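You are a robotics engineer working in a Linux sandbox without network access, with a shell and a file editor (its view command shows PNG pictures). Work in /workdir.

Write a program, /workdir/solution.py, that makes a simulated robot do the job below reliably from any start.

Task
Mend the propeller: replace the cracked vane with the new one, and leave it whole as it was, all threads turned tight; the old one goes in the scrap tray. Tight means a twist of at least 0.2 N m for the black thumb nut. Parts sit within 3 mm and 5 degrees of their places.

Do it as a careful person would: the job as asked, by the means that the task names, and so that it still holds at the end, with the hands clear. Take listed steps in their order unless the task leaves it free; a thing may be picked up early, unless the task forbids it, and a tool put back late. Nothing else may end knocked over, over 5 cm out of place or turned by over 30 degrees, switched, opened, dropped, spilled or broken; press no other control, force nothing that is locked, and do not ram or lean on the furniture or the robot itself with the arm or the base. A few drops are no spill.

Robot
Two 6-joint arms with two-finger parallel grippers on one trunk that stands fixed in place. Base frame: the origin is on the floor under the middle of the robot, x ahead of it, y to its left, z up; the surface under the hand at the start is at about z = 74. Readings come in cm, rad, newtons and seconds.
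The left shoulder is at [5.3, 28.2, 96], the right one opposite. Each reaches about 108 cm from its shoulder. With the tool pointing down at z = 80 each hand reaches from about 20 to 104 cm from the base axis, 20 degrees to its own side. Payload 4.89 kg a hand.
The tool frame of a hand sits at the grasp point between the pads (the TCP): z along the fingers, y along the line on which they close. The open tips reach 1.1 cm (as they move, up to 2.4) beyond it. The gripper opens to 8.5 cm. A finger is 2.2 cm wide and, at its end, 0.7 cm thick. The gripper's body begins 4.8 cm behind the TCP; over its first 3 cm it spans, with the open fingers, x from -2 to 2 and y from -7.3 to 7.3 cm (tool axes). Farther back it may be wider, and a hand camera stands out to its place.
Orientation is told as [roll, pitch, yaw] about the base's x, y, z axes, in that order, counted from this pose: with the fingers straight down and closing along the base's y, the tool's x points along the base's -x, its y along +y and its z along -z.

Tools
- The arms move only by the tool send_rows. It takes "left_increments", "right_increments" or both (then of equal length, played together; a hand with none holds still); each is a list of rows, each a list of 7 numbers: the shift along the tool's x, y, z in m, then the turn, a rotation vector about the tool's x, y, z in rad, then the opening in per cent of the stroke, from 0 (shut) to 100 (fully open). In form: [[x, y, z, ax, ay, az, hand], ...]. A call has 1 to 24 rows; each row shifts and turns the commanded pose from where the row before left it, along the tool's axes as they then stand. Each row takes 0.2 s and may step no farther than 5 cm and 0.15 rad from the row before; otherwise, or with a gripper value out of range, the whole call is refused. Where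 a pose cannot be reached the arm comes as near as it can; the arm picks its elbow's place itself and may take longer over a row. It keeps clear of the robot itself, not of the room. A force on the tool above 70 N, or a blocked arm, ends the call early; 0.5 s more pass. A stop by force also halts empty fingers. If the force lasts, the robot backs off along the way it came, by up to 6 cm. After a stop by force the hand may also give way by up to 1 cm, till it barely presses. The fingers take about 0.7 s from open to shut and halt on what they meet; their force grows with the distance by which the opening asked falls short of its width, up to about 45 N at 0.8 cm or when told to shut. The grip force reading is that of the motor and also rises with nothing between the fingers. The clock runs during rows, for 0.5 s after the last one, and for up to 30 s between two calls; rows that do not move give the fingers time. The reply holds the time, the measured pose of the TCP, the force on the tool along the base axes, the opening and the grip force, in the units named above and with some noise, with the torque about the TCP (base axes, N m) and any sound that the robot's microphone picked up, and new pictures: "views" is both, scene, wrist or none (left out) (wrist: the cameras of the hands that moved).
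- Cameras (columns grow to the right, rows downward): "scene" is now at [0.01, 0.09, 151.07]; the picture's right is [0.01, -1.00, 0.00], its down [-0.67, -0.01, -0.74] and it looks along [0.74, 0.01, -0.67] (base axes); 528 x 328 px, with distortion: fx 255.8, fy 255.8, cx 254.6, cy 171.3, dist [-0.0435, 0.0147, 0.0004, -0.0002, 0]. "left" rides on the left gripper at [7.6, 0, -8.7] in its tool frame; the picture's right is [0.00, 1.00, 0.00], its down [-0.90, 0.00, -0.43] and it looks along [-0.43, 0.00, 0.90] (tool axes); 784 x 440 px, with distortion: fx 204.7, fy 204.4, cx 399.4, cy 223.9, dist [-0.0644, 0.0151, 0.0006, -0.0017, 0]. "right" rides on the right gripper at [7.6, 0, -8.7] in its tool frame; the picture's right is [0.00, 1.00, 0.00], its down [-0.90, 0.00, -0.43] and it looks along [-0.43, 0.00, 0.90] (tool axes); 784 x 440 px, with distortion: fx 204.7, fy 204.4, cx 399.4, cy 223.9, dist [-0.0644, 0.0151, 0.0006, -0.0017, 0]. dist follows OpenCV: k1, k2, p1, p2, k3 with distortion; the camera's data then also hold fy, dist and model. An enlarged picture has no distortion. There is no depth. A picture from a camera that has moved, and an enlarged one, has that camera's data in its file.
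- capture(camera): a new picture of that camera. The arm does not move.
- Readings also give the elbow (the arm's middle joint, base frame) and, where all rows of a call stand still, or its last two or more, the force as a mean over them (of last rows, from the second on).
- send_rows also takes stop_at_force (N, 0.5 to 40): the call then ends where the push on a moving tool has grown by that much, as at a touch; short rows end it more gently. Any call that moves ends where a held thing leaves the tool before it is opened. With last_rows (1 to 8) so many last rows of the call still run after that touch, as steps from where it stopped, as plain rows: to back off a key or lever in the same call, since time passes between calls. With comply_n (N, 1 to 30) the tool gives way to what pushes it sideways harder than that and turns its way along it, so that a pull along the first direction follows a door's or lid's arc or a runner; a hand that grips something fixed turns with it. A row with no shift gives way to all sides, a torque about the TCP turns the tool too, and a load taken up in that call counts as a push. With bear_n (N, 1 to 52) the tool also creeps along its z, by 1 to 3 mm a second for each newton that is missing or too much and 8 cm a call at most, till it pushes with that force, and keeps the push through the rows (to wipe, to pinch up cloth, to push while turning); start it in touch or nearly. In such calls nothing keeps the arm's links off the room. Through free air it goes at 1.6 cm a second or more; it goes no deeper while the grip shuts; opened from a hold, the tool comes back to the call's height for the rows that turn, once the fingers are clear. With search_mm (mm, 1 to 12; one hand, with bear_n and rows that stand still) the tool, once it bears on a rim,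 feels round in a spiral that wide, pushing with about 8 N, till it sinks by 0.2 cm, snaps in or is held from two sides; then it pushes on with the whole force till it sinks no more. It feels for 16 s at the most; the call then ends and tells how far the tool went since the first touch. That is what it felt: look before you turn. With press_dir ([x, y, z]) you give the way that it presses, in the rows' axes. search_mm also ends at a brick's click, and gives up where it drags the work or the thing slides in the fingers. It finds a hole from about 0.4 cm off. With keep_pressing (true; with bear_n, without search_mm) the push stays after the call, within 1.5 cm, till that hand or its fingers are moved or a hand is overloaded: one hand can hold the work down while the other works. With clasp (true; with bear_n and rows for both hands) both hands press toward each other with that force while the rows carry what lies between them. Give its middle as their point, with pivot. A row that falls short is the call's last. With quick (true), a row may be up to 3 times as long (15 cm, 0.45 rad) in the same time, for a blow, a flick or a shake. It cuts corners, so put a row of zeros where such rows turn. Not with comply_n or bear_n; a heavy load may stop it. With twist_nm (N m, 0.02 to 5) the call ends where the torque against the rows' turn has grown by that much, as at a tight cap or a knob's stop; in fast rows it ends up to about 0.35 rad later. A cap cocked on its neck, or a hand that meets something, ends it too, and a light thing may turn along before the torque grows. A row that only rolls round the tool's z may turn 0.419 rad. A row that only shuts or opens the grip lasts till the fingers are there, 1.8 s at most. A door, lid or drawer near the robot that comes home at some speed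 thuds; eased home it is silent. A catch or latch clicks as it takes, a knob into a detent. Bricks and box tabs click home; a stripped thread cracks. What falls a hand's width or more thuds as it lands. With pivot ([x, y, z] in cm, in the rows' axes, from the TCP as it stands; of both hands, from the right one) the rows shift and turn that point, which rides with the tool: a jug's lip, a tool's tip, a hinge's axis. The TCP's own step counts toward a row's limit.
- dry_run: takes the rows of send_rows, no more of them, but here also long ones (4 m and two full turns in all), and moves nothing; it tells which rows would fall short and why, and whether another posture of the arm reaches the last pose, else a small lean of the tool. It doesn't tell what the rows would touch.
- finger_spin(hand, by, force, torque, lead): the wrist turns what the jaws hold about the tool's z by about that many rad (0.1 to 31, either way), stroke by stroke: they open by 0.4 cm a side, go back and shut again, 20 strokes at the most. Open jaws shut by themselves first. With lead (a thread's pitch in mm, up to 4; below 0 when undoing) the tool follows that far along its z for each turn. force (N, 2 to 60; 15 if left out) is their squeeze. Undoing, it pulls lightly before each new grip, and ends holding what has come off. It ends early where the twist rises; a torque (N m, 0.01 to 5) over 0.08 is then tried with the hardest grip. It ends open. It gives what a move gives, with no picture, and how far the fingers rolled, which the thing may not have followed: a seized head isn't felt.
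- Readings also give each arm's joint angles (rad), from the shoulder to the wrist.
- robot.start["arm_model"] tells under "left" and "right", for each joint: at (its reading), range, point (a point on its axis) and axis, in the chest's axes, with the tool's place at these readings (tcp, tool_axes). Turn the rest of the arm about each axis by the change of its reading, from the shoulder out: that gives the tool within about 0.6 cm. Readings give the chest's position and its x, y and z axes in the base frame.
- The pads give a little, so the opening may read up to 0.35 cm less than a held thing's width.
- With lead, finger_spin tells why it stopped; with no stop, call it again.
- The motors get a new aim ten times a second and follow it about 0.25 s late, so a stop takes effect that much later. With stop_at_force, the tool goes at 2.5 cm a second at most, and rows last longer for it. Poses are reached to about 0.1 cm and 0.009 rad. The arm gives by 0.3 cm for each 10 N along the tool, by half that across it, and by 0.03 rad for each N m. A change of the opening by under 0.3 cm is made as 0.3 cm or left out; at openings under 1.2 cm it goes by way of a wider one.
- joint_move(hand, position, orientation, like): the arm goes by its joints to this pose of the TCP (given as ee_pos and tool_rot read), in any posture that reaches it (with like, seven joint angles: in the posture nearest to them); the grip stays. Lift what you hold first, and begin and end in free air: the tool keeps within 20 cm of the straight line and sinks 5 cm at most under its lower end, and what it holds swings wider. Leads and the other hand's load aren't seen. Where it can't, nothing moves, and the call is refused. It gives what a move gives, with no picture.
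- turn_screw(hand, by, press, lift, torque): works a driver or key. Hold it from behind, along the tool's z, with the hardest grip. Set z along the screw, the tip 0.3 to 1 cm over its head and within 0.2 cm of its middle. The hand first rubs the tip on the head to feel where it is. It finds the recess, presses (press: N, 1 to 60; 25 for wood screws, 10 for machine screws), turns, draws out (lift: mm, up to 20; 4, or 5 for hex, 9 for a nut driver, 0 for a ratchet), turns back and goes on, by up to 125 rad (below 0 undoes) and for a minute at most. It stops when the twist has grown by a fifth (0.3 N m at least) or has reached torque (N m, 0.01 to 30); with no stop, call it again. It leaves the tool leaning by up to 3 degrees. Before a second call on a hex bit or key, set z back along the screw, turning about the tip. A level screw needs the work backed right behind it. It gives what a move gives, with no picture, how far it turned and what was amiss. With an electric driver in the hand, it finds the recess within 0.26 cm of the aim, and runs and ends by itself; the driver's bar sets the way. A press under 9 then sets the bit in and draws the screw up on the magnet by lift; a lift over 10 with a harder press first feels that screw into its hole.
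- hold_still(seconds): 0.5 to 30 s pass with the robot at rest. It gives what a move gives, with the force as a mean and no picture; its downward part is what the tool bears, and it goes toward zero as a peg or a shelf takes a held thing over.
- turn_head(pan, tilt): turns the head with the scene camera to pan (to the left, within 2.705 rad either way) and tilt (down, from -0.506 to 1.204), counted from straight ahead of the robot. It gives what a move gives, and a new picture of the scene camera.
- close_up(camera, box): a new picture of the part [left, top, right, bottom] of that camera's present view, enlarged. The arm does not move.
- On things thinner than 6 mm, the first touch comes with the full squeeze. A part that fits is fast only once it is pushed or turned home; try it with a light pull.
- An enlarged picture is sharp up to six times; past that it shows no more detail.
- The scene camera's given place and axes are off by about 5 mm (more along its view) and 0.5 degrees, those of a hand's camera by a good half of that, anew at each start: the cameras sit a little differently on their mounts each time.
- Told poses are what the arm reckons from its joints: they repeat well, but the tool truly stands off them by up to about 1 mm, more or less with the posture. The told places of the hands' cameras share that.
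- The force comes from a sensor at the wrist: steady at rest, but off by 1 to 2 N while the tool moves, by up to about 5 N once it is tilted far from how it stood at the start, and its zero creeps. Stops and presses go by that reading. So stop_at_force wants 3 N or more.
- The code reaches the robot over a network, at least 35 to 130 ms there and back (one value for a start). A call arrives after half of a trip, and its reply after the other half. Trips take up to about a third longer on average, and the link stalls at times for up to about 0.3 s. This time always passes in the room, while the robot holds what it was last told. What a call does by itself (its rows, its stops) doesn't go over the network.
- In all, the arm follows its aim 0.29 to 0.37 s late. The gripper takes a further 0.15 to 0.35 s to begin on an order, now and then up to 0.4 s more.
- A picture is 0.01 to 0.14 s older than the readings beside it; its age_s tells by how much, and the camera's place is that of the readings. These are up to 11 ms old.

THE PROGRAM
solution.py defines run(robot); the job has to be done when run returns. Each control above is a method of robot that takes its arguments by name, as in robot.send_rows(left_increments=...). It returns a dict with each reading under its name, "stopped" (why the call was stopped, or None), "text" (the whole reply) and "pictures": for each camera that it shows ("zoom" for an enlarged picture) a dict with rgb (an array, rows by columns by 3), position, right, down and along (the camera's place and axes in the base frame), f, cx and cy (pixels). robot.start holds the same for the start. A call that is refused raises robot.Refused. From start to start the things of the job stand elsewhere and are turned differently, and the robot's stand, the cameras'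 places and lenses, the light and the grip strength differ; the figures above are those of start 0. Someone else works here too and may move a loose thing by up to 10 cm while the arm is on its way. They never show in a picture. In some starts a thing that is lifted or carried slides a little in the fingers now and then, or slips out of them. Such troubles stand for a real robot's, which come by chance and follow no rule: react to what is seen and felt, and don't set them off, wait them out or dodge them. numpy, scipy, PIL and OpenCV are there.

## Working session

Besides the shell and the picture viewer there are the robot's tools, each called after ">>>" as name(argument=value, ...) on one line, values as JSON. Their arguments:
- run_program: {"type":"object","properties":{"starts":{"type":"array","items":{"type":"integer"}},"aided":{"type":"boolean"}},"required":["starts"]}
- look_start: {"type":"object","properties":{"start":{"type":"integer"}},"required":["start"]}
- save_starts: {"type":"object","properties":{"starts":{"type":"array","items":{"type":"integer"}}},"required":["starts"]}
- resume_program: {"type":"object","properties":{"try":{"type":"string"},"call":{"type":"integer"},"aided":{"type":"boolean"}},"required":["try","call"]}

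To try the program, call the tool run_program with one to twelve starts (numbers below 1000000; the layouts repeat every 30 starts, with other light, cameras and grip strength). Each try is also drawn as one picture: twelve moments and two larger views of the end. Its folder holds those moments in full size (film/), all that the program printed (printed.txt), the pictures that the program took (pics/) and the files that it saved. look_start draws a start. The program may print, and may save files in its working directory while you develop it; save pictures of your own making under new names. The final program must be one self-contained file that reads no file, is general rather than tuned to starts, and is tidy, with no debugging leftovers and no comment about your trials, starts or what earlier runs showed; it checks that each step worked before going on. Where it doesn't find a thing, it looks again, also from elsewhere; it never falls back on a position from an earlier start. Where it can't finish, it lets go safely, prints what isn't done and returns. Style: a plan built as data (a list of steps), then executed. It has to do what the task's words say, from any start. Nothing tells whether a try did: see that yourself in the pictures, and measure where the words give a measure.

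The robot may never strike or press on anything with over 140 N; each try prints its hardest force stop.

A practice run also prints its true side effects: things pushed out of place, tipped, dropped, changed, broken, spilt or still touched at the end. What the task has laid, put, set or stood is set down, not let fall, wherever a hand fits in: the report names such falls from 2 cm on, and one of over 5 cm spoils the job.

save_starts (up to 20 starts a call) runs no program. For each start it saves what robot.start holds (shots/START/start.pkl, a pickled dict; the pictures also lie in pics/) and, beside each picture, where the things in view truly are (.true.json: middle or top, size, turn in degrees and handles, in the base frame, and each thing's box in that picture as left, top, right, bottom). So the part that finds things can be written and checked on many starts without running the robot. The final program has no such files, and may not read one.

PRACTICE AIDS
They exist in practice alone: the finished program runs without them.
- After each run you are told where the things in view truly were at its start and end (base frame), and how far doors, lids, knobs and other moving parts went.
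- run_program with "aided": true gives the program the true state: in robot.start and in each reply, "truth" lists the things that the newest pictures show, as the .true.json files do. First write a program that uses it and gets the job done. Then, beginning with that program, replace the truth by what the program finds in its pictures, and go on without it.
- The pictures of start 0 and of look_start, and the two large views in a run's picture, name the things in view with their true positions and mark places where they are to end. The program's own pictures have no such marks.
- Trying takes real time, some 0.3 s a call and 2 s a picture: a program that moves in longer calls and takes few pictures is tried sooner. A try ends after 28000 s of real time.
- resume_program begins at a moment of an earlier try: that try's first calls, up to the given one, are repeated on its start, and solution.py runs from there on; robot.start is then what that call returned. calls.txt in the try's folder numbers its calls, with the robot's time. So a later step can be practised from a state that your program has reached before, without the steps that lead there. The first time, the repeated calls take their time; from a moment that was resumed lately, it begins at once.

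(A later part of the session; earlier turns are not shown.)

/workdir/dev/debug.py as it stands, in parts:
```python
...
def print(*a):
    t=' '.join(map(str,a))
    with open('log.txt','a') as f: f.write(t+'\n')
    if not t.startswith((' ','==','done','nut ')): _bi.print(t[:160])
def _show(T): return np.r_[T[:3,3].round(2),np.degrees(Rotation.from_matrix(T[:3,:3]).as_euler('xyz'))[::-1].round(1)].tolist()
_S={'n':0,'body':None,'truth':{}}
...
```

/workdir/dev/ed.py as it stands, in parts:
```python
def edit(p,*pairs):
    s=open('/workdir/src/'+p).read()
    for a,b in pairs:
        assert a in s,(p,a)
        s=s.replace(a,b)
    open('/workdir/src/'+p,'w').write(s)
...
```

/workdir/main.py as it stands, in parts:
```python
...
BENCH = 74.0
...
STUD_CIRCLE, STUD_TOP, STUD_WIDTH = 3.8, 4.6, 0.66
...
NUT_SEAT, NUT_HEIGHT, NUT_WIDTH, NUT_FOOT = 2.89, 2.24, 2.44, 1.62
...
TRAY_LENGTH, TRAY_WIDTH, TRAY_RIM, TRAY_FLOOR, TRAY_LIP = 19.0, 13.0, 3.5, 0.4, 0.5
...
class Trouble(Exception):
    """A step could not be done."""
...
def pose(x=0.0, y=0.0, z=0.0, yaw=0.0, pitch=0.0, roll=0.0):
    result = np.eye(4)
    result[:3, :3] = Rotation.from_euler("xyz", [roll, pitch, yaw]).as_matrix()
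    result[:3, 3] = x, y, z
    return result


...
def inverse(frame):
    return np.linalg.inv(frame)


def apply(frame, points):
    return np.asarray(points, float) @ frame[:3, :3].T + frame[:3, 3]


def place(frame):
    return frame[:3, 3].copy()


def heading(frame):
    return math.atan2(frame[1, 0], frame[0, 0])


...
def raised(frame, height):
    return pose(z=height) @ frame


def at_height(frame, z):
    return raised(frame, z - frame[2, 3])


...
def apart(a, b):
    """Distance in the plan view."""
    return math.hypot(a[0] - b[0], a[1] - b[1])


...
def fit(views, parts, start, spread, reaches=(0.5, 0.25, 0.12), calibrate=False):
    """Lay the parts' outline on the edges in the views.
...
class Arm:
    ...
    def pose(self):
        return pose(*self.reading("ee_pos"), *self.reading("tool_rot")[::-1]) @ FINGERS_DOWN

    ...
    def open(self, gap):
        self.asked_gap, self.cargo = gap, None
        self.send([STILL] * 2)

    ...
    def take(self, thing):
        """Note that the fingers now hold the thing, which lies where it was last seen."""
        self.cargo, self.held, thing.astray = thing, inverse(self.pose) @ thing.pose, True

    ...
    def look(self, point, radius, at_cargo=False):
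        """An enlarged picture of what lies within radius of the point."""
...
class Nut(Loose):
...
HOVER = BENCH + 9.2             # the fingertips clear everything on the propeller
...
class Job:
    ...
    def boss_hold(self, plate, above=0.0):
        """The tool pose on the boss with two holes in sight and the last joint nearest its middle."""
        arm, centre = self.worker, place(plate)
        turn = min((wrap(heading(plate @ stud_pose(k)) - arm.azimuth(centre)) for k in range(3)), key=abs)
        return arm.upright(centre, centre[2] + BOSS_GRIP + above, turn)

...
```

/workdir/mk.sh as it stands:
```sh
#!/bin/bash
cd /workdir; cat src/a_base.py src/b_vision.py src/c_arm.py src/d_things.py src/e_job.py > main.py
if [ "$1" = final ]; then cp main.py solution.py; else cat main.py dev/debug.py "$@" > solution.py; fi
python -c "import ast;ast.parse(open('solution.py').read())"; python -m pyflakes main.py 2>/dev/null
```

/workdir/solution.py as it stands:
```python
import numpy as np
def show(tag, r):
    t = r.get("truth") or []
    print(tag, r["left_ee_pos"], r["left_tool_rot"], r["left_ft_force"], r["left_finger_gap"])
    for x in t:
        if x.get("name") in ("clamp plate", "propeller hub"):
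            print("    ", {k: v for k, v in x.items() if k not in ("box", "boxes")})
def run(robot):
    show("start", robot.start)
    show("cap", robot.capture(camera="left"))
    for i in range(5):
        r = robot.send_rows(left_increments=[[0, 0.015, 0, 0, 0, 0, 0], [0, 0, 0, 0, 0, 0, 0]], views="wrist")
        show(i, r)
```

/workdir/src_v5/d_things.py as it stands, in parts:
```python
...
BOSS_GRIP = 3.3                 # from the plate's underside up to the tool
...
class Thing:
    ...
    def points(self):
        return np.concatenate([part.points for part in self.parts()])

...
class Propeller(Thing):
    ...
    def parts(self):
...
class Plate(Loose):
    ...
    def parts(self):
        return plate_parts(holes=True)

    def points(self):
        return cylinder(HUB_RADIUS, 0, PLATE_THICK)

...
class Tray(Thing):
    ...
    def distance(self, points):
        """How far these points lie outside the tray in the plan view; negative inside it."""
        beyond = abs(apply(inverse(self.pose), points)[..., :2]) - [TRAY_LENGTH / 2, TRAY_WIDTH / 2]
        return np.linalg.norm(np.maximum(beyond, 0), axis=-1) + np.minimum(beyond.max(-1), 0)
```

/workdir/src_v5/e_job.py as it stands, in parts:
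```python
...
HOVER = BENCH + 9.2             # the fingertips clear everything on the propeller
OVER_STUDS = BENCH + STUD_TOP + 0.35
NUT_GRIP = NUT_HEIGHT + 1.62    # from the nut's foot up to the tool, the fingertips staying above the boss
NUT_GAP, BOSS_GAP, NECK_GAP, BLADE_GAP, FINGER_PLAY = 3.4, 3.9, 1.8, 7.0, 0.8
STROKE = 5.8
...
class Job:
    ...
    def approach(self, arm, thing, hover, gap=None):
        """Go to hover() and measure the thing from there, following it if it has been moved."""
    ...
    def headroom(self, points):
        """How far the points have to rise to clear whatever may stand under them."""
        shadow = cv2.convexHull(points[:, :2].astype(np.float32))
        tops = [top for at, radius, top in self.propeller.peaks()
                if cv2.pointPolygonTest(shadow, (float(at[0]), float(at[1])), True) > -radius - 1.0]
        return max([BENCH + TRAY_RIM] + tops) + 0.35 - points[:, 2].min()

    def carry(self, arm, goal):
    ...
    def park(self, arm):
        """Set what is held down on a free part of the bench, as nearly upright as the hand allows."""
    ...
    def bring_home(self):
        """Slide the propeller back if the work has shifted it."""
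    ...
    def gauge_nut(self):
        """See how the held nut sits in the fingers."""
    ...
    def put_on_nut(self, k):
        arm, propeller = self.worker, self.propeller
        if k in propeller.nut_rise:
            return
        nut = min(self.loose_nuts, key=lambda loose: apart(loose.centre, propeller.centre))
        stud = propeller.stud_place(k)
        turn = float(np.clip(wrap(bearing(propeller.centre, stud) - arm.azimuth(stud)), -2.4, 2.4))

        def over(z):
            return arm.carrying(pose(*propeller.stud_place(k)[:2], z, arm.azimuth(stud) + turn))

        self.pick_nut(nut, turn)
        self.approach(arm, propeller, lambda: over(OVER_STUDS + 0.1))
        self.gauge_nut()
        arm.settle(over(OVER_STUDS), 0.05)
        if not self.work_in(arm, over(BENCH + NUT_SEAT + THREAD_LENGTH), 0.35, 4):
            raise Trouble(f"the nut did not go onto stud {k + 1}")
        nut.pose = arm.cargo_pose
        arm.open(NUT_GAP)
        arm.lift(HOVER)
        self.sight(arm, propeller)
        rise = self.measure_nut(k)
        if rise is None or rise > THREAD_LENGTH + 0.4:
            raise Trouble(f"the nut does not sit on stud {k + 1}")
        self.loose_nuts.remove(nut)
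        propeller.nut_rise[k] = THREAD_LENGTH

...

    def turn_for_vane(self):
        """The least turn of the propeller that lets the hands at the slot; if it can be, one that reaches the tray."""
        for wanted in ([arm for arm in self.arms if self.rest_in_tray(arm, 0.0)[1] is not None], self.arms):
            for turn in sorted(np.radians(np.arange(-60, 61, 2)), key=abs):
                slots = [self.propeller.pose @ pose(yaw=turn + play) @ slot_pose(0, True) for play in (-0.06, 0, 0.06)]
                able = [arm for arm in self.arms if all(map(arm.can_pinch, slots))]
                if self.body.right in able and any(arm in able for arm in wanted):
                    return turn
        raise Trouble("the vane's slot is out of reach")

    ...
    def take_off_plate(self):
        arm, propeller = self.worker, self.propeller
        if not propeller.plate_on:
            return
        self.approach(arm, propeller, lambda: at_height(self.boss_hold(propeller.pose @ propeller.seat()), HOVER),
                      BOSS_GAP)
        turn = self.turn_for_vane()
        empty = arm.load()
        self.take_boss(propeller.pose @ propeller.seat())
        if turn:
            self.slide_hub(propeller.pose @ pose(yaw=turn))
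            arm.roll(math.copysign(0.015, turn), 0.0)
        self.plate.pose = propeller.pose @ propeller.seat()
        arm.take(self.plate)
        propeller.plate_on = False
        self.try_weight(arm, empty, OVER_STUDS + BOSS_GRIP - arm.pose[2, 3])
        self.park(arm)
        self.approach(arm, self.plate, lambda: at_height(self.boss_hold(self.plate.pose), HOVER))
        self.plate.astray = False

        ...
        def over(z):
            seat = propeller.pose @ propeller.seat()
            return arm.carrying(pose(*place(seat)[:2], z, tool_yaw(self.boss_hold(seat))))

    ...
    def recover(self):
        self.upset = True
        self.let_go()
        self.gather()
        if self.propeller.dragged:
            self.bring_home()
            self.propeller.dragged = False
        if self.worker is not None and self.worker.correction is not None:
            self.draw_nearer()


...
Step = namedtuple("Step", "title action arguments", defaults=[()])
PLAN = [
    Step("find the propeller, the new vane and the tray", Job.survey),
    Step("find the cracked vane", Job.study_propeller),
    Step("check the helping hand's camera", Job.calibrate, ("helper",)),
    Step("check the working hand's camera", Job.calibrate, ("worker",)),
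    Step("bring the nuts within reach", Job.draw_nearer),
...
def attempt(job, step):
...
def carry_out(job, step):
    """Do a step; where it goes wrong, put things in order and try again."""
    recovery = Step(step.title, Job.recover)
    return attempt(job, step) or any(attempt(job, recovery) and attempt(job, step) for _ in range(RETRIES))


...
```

```bash
cd /workdir && python3 - <<'E'
exec(open('dev/ed.py').read())
edit('e_job.py',
("OVER_STUDS = BENCH + STUD_TOP + 0.35\n",
 "OVER_STUDS = BENCH + STUD_TOP + 0.35\nCLEARANCE = 1.0                 # under a carried thing; if it sagged by more, it would leave the fingers\n"),
("""        return max([BENCH + TRAY_RIM] + tops) + 0.35 - points[:, 2].min()
""","""        if self.tray.distance(points).min() < 2.0:
            tops.append(BENCH + TRAY_RIM)
        return max([BENCH + NUT_SEAT] + tops) + CLEARANCE - points[:, 2].min()
"""),
("lambda: over(OVER_STUDS + 0.1))\n        self.gauge_nut()","lambda: over(OVER_STUDS + 0.5))\n        self.gauge_nut()"),
("""        self.approach(arm, propeller, lambda: over(OVER_STUDS + 0.1))
        if apart(place(measured), place(propeller.pose)) < 0.4:
            propeller.pose = measured
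        view = arm.look(apply(arm.cargo_pose, plate.middle), plate.radius, at_cargo=True)
        result = fit([view], plate.parts(), arm.cargo_pose, (0.4, 0.2, 0.2, 0.01, 0.04, 0.04))
        if result.share < 0.55:
            raise Trouble("the plate does not sit in the fingers as it should")
        arm.held = inverse(arm.pose) @ result.pose
""","""        self.approach(arm, propeller, lambda: over(OVER_STUDS + 0.5))
        if apart(place(measured), place(propeller.pose)) < 0.4:
            propeller.pose = measured
        self.gauge_plate()
"""),
("""    def turn_for_vane(self):
""","""    def gauge_plate(self):
        \"\"\"See how the held plate sits in the fingers.\"\"\"
        arm, plate = self.worker, self.plate
        view = arm.look(apply(arm.cargo_pose, plate.middle), plate.radius, at_cargo=True)
        result = max((fit([view], plate.parts(), raised(arm.cargo_pose, -sag), (0.4, 0.2, 0.2, 0.01, 0.04, 0.04))
                      for sag in (0.0, 0.5)), key=lambda trial: trial.share)
        if result.share < 0.55:
            raise Trouble("the plate does not sit in the fingers as it should")
        arm.held = inverse(arm.pose) @ result.pose

    def turn_for_vane(self):
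"""),
("""OVER_STUDS + BOSS_GRIP - arm.pose[2, 3])
        self.park(arm)
""","""OVER_STUDS + BOSS_GRIP - arm.pose[2, 3])
        self.gauge_plate()
        self.park(arm)
"""),
("""        if self.propeller.dragged:
            self.bring_home()
""","""        if self.propeller.dragged or self.home is not None and apart(place(self.home), self.propeller.centre) > 5:
            self.bring_home()
"""))
E
grep -n "def distance" -A8 src/d_things.py; cat dev/x_short.py; cat > dev/x_g.py <<'E'

_gp=Job.gauge_plate
def _dgp(self):
    a=self.worker.cargo_pose; _gp(self); b=self.worker.cargo_pose
    t=[x for x in _S['truth'] if x['name']=='clamp plate']
    print('GAUGE',_show(a)[:3],'->',_show(b),'true',[(x['centre'][:2],x['foot_top_z'][0],x['tilt']) for x in t])
Job.gauge_plate=_dgp
E
./mk.sh dev/x_g.py; echo ok
```

```text
325:    def distance(self, points):
326-        """How far these points lie outside the tray in the plan view; negative inside it."""
327-        beyond = abs(apply(inverse(self.pose), points)[..., :2]) - [TRAY_LENGTH / 2, TRAY_WIDTH / 2]
328-        return np.linalg.norm(np.maximum(beyond, 0), axis=-1) + np.minimum(beyond.max(-1), 0)
_c3=carry_out
def carry_out(job,step):
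    if step.title=='take off nut 1':
        _pk.dump(_state(job)|dict(start=None),open('state05.pkl','wb')); raise SystemExit
    return _c3(job,step)
ok
```

>>> run_program(starts=[254,253,259,243], aided=true)

```text
start 254: the program ran to its end; ended at 903 s after 461 calls; force stops 0; side effects: none; picture: runs/041_start254/film.png
truly, at the start (base frame, cm): propeller hub middle [80.1, 12.6, 76.3], turned -48.0 degrees; vane middle [86.0, 6.1, 75.5], turned -48.0 degrees; vane middle [88.7, 14.5, 75.5], turned 12.0 degrees; vane middle [82.8, 21.0, 75.5], turned 72.0 degrees; vane middle [74.2, 19.1, 75.5], turned 132.0 degrees; vane middle [71.5, 10.7, 75.5], turned -168.0 degrees; vane middle [81.3, -35.5, 75.4], turned 0.0 degrees; clamp plate middle [80.1, 12.6, 77.2], turned -48.0 degrees; black thumb nut middle [83.7, 11.4, 78.0], turned -48.0 degrees; black thumb nut middle [79.3, 16.3, 78.0], turned -48.0 degrees; black thumb nut middle [77.3, 10.0, 78.0], turned -48.0 degrees; cracked vane middle [77.4, 4.2, 75.5], turned -108.0 degrees; scrap tray top [75.9, 39.0, 74.4], turned -106.0 degrees; scrap tray middle [75.9, 39.0, 75.7], turned -106.0 degrees
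truly, at the end (base frame, cm): propeller hub middle [80.0, 12.1, 76.3], turned -54.0 degrees; vane middle [85.2, 5.0, 75.5], turned -53.0 degrees; vane middle [88.8, 13.0, 75.5], turned 5.0 degrees; vane middle [83.7, 20.2, 75.5], turned 65.0 degrees; vane middle [74.8, 19.3, 75.5], turned 126.0 degrees; vane middle [71.2, 11.0, 75.5], turned -172.0 degrees; vane middle [76.3, 4.1, 75.5], turned -115.0 degrees; clamp plate middle [80.0, 12.2, 77.2], turned -54.0 degrees; black thumb nut middle [79.6, 15.9, 78.0], turned 54.0 degrees; black thumb nut middle [76.9, 9.9, 78.0], turned 52.0 degrees; black thumb nut middle [83.5, 10.6, 78.0], turned 51.0 degrees; cracked vane middle [75.7, 39.1, 75.1], turned -16.0 degrees; scrap tray top [75.9, 39.0, 74.4], turned -106.0 degrees; scrap tray middle [75.9, 39.0, 75.7], turned -106.0 degrees
GAUGE [79.98, 12.51, 78.97] -> [79.96, 12.46, 78.91, -17.2, -0.1, -0.3] true [([80.0, 12.5], 79.0, 0)]
GAUGE [80.1, 12.47, 79.45] -> [80.1, 12.41, 79.42, -16.8, -0.3, 0.3] true [([80.1, 12.4], 79.4, 1)]

start 253: the program ran to its end; ended at 1108 s after 576 calls; force stops 0; side effects: none; picture: runs/041_start253/film.png
truly, at the start (base frame, cm): propeller hub middle [91.0, -17.1, 76.3], turned -88.0 degrees; vane middle [91.3, -25.8, 75.5], turned -88.0 degrees; vane middle [98.8, -21.2, 75.5], turned -28.0 degrees; vane middle [98.5, -12.4, 75.5], turned 32.0 degrees; vane middle [90.7, -8.3, 75.5], turned 92.0 degrees; vane middle [83.3, -12.9, 75.5], turned 152.0 degrees; vane middle [86.3, -50.5, 75.4], turned 0.0 degrees; clamp plate middle [91.0, -17.1, 77.2], turned -88.0 degrees; black thumb nut middle [93.0, -20.3, 78.0], turned -88.0 degrees; black thumb nut middle [92.8, -13.7, 78.0], turned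 -88.0 degrees; black thumb nut middle [87.2, -17.2, 78.0], turned -88.0 degrees; cracked vane middle [83.5, -21.7, 75.5], turned -148.0 degrees; scrap tray top [85.3, 18.5, 74.4], turned -58.0 degrees; scrap tray middle [85.3, 18.5, 75.7], turned -58.0 degrees
truly, at the end (base frame, cm): propeller hub middle [87.2, -17.8, 76.3], turned -100.0 degrees; vane middle [85.5, -26.4, 75.5], turned -102.0 degrees; vane middle [93.9, -23.5, 75.5], turned -40.0 degrees; vane middle [95.6, -15.0, 75.5], turned 18.0 degrees; vane middle [88.9, -9.2, 75.5], turned 78.0 degrees; vane middle [80.4, -12.3, 75.5], turned 142.0 degrees; vane middle [78.9, -20.7, 75.5], turned -161.0 degrees; clamp plate middle [87.1, -17.8, 77.2], turned -100.0 degrees; black thumb nut middle [88.5, -21.4, 78.0], turned 9.0 degrees; black thumb nut middle [83.5, -17.1, 78.0], turned -12.0 degrees; black thumb nut middle [89.7, -14.9, 78.0], turned 8.0 degrees; cracked vane middle [85.5, 18.4, 75.1], turned -148.0 degrees; scrap tray top [85.3, 18.5, 74.4], turned -58.0 degrees
GAUGE [89.53, -17.15, 78.83] -> [89.52, -17.15, 78.84, 24.8, -0.1, -0.2] true [([89.5, -17.1], 78.8, 0)]
fit the new vane: the new vane slipped out of the fingers
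put the clamp plate back: the clamp plate slipped out of the fingers
GAUGE [88.53, -17.31, 79.5] -> [88.58, -17.36, 79.47, 28.9, 0.0, -0.1] true [([88.6, -17.3], 79.4, 0)]

start 259: the program ran to its end; ended at 1035 s after 492 calls; force stops 0; side effects: none; picture: runs/041_start259/film.png
truly, at the start (base frame, cm): propeller hub middle [77.3, 7.1, 76.3], turned -148.0 degrees; vane middle [69.8, 2.4, 75.5], turned -148.0 degrees; vane middle [77.6, -1.7, 75.5], turned -88.0 degrees; vane middle [85.1, 3.0, 75.5], turned -28.0 degrees; vane middle [84.7, 11.8, 75.5], turned 32.0 degrees; vane middle [76.9, 15.9, 75.5], turned 92.0 degrees; vane middle [81.3, -40.5, 75.4], turned 0.0 degrees; clamp plate middle [77.3, 7.1, 77.2], turned -148.0 degrees; black thumb nut middle [75.5, 3.7, 78.0], turned -148.0 degrees; black thumb nut middle [81.1, 7.2, 78.0], turned -148.0 degrees; black thumb nut middle [75.3, 10.3, 78.0], turned -148.0 degrees; cracked vane middle [69.5, 11.2, 75.5], turned 152.0 degrees; scrap tray top [75.3, 34.9, 74.4], turned -63.0 degrees; scrap tray middle [75.3, 34.9, 75.7], turned -63.0 degrees
truly, at the end (base frame, cm): propeller hub middle [77.7, 6.9, 76.3], turned -156.0 degrees; vane middle [69.7, 3.1, 75.5], turned -153.0 degrees; vane middle [76.7, -1.9, 75.5], turned -96.0 degrees; vane middle [84.8, 1.6, 75.5], turned -37.0 degrees; vane middle [85.7, 10.5, 75.5], turned 24.0 degrees; vane middle [78.6, 15.7, 75.5], turned 84.0 degrees; vane middle [70.6, 12.1, 75.5], turned 143.0 degrees; clamp plate middle [77.7, 6.9, 77.2], turned -156.0 degrees; black thumb nut middle [76.1, 10.3, 78.0], turned -42.0 degrees; black thumb nut middle [81.5, 6.5, 78.0], turned -48.0 degrees; black thumb nut middle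 [75.5, 3.8, 78.0], turned -51.0 degrees; cracked vane middle [75.1, 34.9, 75.1], turned 27.0 degrees; scrap tray top [75.3, 34.9, 74.4], turned -63.0 degrees; scrap tray middle [75.3, 34.9, 75.7], turned -63.0 degrees
GAUGE [77.38, 7.2, 78.96] -> [77.43, 7.14, 78.97, 2.3, -0.3, -0.3] true [([77.4, 7.2], 79.0, 0)]
put the clamp plate back: the clamp plate slipped out of the fingers
GAUGE [77.41, 7.09, 79.39] -> [77.41, 7.16, 79.36, 3.6, -0.6, 0.1] true [([77.4, 7.2], 79.3, 0)]

start 243: the program ran to its end; ended at 907 s after 470 calls; force stops 0; side effects: none; picture: runs/041_start243/film.png
truly, at the start (base frame, cm): propeller hub middle [81.6, -2.0, 76.3], turned -96.0 degrees; vane middle [80.8, -10.8, 75.5], turned -96.0 degrees; vane middle [88.8, -7.2, 75.5], turned -36.0 degrees; vane middle [89.7, 1.6, 75.5], turned 24.0 degrees; vane middle [82.5, 6.7, 75.5], turned 84.0 degrees; vane middle [74.5, 3.1, 75.5], turned 144.0 degrees; vane middle [81.3, -30.5, 75.4], turned 0.0 degrees; clamp plate middle [81.6, -2.0, 77.2], turned -96.0 degrees; black thumb nut middle [83.2, -5.5, 78.0], turned -96.0 degrees; black thumb nut middle [83.9, 1.0, 78.0], turned -96.0 degrees; black thumb nut middle [77.9, -1.7, 78.0], turned -96.0 degrees; cracked vane middle [73.6, -5.7, 75.5], turned -156.0 degrees; scrap tray top [85.0, 32.5, 74.4], turned -119.0 degrees; scrap tray middle [85.0, 32.5, 75.7], turned -119.0 degrees
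truly, at the end (base frame, cm): propeller hub middle [80.6, -2.1, 76.3], turned -102.0 degrees; vane middle [78.8, -10.7, 75.5], turned -101.0 degrees; vane middle [87.2, -7.8, 75.5], turned -41.0 degrees; vane middle [88.9, 0.7, 75.5], turned 18.0 degrees; vane middle [82.4, 6.6, 75.5], turned 78.0 degrees; vane middle [73.9, 3.7, 75.5], turned 140.0 degrees; vane middle [72.2, -4.9, 75.5], turned -161.0 degrees; clamp plate middle [80.5, -2.0, 77.2], turned -102.0 degrees; black thumb nut middle [83.1, 0.8, 78.0], turned 23.0 degrees; black thumb nut middle [81.8, -5.7, 78.0], turned 2.0 degrees; black thumb nut middle [76.9, -1.3, 78.0], turned -22.0 degrees; cracked vane middle [84.8, 32.5, 75.1], turned -27.0 degrees; scrap tray top [85.0, 32.5, 74.4], turned -119.0 degrees; scrap tray middle [85.0, 32.5, 75.7], turned -119.0 degrees
GAUGE [81.74, -1.76, 79.0] -> [81.74, -1.86, 79.0, 60.9, -0.1, -0.3] true [([81.7, -1.9], 79.0, 0)]
GAUGE [81.84, -1.88, 79.49] -> [81.84, -1.94, 79.48, 60.2, -0.2, -0.4] true [([81.8, -1.9], 79.5, 0)]
```

```bash
cd /workdir && cat dev/mkresume.py; ls runs/041_start254/*.pkl | head -12 | tr '\n' ' '; grep -n "== step 9" runs/041_start254/log.txt
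```

```text
"""python dev/mkresume.py RUN STEP [LASTSTEP] -> dev/x_resume.py ; prints the call number"""
import sys,pickle,zlib,base64,numpy as np,os
run,step=sys.argv[1],int(sys.argv[2]); last=int(sys.argv[3]) if len(sys.argv)>3 else 99
root=run
while os.path.exists(f'runs/{root}/parent.txt'): root=open(f'runs/{root}/parent.txt').read().strip()
st=pickle.load(open(f'runs/{run}/state%02d.pkl'%step,'rb'))
s0=pickle.load(open(f'runs/{root}/state00.pkl','rb'))['start']
for p in s0['pictures'].values(): p['rgb']=np.zeros_like(p['rgb'])
st['start']=s0
b=pickle.load(open(f'runs/{root}/state01.pkl','rb'))['job']['bench']; b[2]['rgb']=None; st['job']['bench']=b
blob=base64.b85encode(zlib.compress(pickle.dumps(st))).decode()
open('dev/x_resume.py','w').write(f'''
def run(robot):
    import zlib,base64
    st=_pk.loads(zlib.decompress(base64.b85decode({blob!r})))
    open('parent.txt','w').write({root!r})
    now=robot.start; robot.start=st['start']; job=Job(robot)
    def back(v):
        if isinstance(v,tuple) and v and isinstance(v[0],str) and v[0]=='obj':
            o=object.__new__(globals()[v[1]]); o.__dict__.update(v[2]); return o
        if isinstance(v,list): return [back(x) for x in v]
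        return v
    job.__dict__.update({{k:back(v) for k,v in st['job'].items()}})
    if st['worker']: job.worker=getattr(job.body,st['worker']); job.helper=job.body.other(job.worker)
    for a in job.arms: a.__dict__.update(st['arms'][a.side])
    _S['n']=st['n']; job.body.call('hold_still',seconds=0.5)
    if 'hook' in globals(): return hook(job)
    for step in PLAN[{step}:{last}+1]:
        if not carry_out(job,step): print('Not done',step.title); return
    _pk.dump(_state(job)|dict(start=None),open('state%02d.pkl'%({last}+1),'wb'))
''')
print('call',st['n'])
runs/041_start254/state00.pkl runs/041_start254/state01.pkl runs/041_start254/state02.pkl runs/041_start254/state03.pkl runs/041_start254/state04.pkl runs/041_start254/state05.pkl runs/041_start254/state06.pkl runs/041_start254/state07.pkl runs/041_start254/state08.pkl runs/041_start254/state09.pkl runs/041_start254/state10.pkl runs/041_start254/state11.pkl 78:== step 9 take off the clamp plate  (call 135, t 327, cpu 8)
```

```bash
cd /workdir && python3 dev/mkresume.py 041_start254 9 9 && cat > dev/x_h.py <<'E'

def hook(job):
    arm,prop=job.worker,job.propeller
    prop.pose=pose(80.1,12.5,BENCH,heading(prop.pose)); print('prop',_show(prop.pose))
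    job.loose_nuts=[Nut(pose(x,y,BENCH)) for x,y in ((91.9,32.0),(95.1,42.1),(73,-9))]
    arm.asked_gap=0.0
    seat=prop.pose@prop.seat()
    job.plate.pose=pose(*place(arm.pose)[:2],arm.pose[2,3]-BOSS_GRIP,heading(seat))
    arm.take(job.plate); prop.plate_on=False
    job.gauge_plate()
    job.park(arm)
    job.approach(arm, job.plate, lambda: at_height(job.boss_hold(job.plate.pose), HOVER))
    print('parked',_show(job.plate.pose))
E
./mk.sh dev/x_g.py dev/x_resume.py dev/x_h.py; echo ok
```

```text
call 135
ok
```

>>> resume_program(try="039_start254", call=145, aided=true)

```text
start 254: the program ran to its end; ended at 362 s after 12 calls; force stops 0; side effects: none; picture: runs/042_start254/film.png
truly, at the start (base frame, cm): propeller hub middle [80.1, 12.6, 76.3], turned -48.0 degrees; vane middle [86.0, 6.1, 75.5], turned -48.0 degrees; vane middle [88.7, 14.5, 75.5], turned 12.0 degrees; vane middle [82.8, 21.0, 75.5], turned 72.0 degrees; vane middle [74.2, 19.1, 75.5], turned 132.0 degrees; vane middle [71.5, 10.7, 75.5], turned -168.0 degrees; vane middle [81.3, -35.5, 75.4], turned 0.0 degrees; clamp plate middle [80.1, 12.6, 77.2], turned -48.0 degrees; black thumb nut middle [83.7, 11.4, 78.0], turned -48.0 degrees; black thumb nut middle [79.3, 16.3, 78.0], turned -48.0 degrees; black thumb nut middle [77.3, 10.0, 78.0], turned -48.0 degrees; cracked vane middle [77.4, 4.2, 75.5], turned -108.0 degrees; scrap tray top [75.9, 39.0, 74.4], turned -106.0 degrees; scrap tray middle [75.9, 39.0, 75.7], turned -106.0 degrees
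truly, at the end (base frame, cm): propeller hub middle [80.1, 12.5, 76.3], turned -47.0 degrees; vane middle [86.1, 6.1, 75.3], turned -47.0 degrees; vane middle [88.7, 14.5, 75.3], turned 13.0 degrees; vane middle [82.7, 20.9, 75.3], turned 73.0 degrees; vane middle [74.1, 18.9, 75.3], turned 133.0 degrees; vane middle [71.5, 10.5, 75.3], turned -167.0 degrees; vane middle [81.3, -35.5, 75.4], turned 0.0 degrees; clamp plate middle [92.0, 53.0, 75.0], turned -20.0 degrees; black thumb nut middle [91.9, 32.0, 75.1], turned 134.0 degrees; black thumb nut middle [95.1, 42.1, 75.1], turned 138.0 degrees; black thumb nut middle [73.0, -9.0, 75.1], turned 107.0 degrees; cracked vane middle [77.5, 4.0, 75.3], turned -107.0 degrees; scrap tray top [75.9, 39.0, 74.4], turned -106.0 degrees; scrap tray middle [75.9, 39.0, 75.7], turned -106.0 degrees
prop [80.1, 12.5, 74.0, -107.0, 0.0, 0.0]
GAUGE [80.07, 12.46, 78.99] -> [80.08, 12.43, 78.47, -18.9, -1.1, -0.0] true [([80.1, 12.5], 78.4, 1)]
parked [92.01, 52.97, 74.0, 9.5, 0.0, 0.0]
```

```bash
cd /workdir && python3 - <<'E'
exec(open('dev/ed.py').read())
edit('e_job.py',
("""        if self.propeller.dragged or self.home is not None and apart(place(self.home), self.propeller.centre) > 5:
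""","""        far_off = self.home is not None and apart(place(self.home), self.propeller.centre) > 12
        if far_off or self.propeller.dragged:
"""))
E
cat > dev/x_h.py <<'E'

def hook(job):
    prop=job.propeller
    prop.pose=pose(89.7,45.6,BENCH,math.radians(-72-60)); prop.plate_on=False
    job.loose_nuts=[Nut(pose(x,y,BENCH)) for x,y in ((91.9,32.0),(95.1,42.1),(73,-9))]
    for n in job.loose_nuts: n.astray=False
    job.plate.pose=pose(92,64.5,BENCH); job.plate.astray=False
    job.tray.pose=pose(74.1,59.9,BENCH,math.radians(40))
    attempt(job,Step('recover',Job.recover))
    print('after recover',_show(prop.pose))
    for step in PLAN[10:]:
        if not carry_out(job,step): print('Not done',step.title); return
E
./mk.sh dev/x_g.py dev/x_resume.py dev/x_h.py
```

```text
(no output)
```

>>> resume_program(try="039_start254", call=211, aided=true)

```text
start 254: the program ran to its end; ended at 1386 s after 511 calls; force stops 1, the hardest at 70 N; side effects: none; picture: runs/043_start254/film.png
truly, at the start (base frame, cm): propeller hub middle [80.1, 12.6, 76.3], turned -48.0 degrees; vane middle [86.0, 6.1, 75.5], turned -48.0 degrees; vane middle [88.7, 14.5, 75.5], turned 12.0 degrees; vane middle [82.8, 21.0, 75.5], turned 72.0 degrees; vane middle [74.2, 19.1, 75.5], turned 132.0 degrees; vane middle [71.5, 10.7, 75.5], turned -168.0 degrees; vane middle [81.3, -35.5, 75.4], turned 0.0 degrees; clamp plate middle [80.1, 12.6, 77.2], turned -48.0 degrees; black thumb nut middle [83.7, 11.4, 78.0], turned -48.0 degrees; black thumb nut middle [79.3, 16.3, 78.0], turned -48.0 degrees; black thumb nut middle [77.3, 10.0, 78.0], turned -48.0 degrees; cracked vane middle [77.4, 4.2, 75.5], turned -108.0 degrees; scrap tray top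 [75.9, 39.0, 74.4], turned -106.0 degrees; scrap tray middle [75.9, 39.0, 75.7], turned -106.0 degrees
truly, at the end (base frame, cm): propeller hub middle [79.7, 12.1, 76.3], turned -58.0 degrees; vane middle [84.3, 4.7, 75.5], turned -58.0 degrees; vane middle [88.4, 12.5, 75.5], turned 2.0 degrees; vane middle [83.9, 19.9, 75.5], turned 61.0 degrees; vane middle [75.0, 19.6, 75.5], turned 122.0 degrees; vane middle [70.9, 11.6, 75.5], turned -175.0 degrees; vane middle [75.5, 4.4, 75.5], turned -118.0 degrees; clamp plate middle [79.6, 12.2, 77.2], turned -57.0 degrees; black thumb nut middle [76.4, 10.1, 78.0], turned 31.0 degrees; black thumb nut middle [79.5, 15.9, 78.0], turned 16.0 degrees; black thumb nut middle [83.0, 10.4, 78.0], turned 56.0 degrees; cracked vane middle [74.0, 60.3, 75.1], turned -119.0 degrees; scrap tray top [74.1, 59.9, 74.4], turned -50.0 degrees; scrap tray middle [74.1, 59.9, 75.7], turned -50.0 degrees
after recover [80.01, 12.72, 74.0, -112.8, 0.0, 0.0]
GAUGE [79.99, 12.65, 79.4] -> [80.01, 12.63, 79.36, -22.8, -0.1, -0.5] true [([80.0, 12.7], 79.4, 0)]
put nut 2 on its stud: a finger came down on the nut
put nut 2 on its stud: the fingers met something on their way to the thumb nut
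put nut 2 on its stud: the fingers met something on their way to the thumb nut
put nut 2 on its stud: the fingers met something on their way to the thumb nut
put nut 2 on its stud: the left arm did not get to [100.  48.  82.]
```

```bash
cd /workdir && ./mk.sh final; rm -rf src_v6; cp -r src src_v6; cp solution.py solution_v6.py; md5sum solution.py; awk 'length>120' solution.py | wc -l; grep -n -E "open\(['\"]|pickle|truth|debug" solution.py | head; diff solution_v5.py solution.py
```

```text
83b142e43988dd85a49b0a1595f80170  solution.py
0
1224a1225
> CLEARANCE = 1.0                 # under a carried thing; if it sagged by more, it would leave the fingers
1434c1435,1437
<         return max([BENCH + TRAY_RIM] + tops) + 0.35 - points[:, 2].min()
---
>         if self.tray.distance(points).min() < 2.0:
>             tops.append(BENCH + TRAY_RIM)
>         return max([BENCH + NUT_SEAT] + tops) + CLEARANCE - points[:, 2].min()
1917c1920
<         self.approach(arm, propeller, lambda: over(OVER_STUDS + 0.1))
---
>         self.approach(arm, propeller, lambda: over(OVER_STUDS + 0.5))
1990a1994,2003
>     def gauge_plate(self):
>         """See how the held plate sits in the fingers."""
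>         arm, plate = self.worker, self.plate
>         view = arm.look(apply(arm.cargo_pose, plate.middle), plate.radius, at_cargo=True)
>         result = max((fit([view], plate.parts(), raised(arm.cargo_pose, -sag), (0.4, 0.2, 0.2, 0.01, 0.04, 0.04))
>                       for sag in (0.0, 0.5)), key=lambda trial: trial.share)
>         if result.share < 0.55:
>             raise Trouble("the plate does not sit in the fingers as it should")
>         arm.held = inverse(arm.pose) @ result.pose
> 
2022a2036
>         self.gauge_plate()
2044c2058
<         self.approach(arm, propeller, lambda: over(OVER_STUDS + 0.1))
---
>         self.approach(arm, propeller, lambda: over(OVER_STUDS + 0.5))
2047,2051c2061
<         view = arm.look(apply(arm.cargo_pose, plate.middle), plate.radius, at_cargo=True)
<         result = fit([view], plate.parts(), arm.cargo_pose, (0.4, 0.2, 0.2, 0.01, 0.04, 0.04))
<         if result.share < 0.55:
<             raise Trouble("the plate does not sit in the fingers as it should")
<         arm.held = inverse(arm.pose) @ result.pose
---
>         self.gauge_plate()
2221c2231,2232
<         if self.propeller.dragged:
---
>         far_off = self.home is not None and apart(place(self.home), self.propeller.centre) > 12
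>         if far_off or self.propeller.dragged:
```

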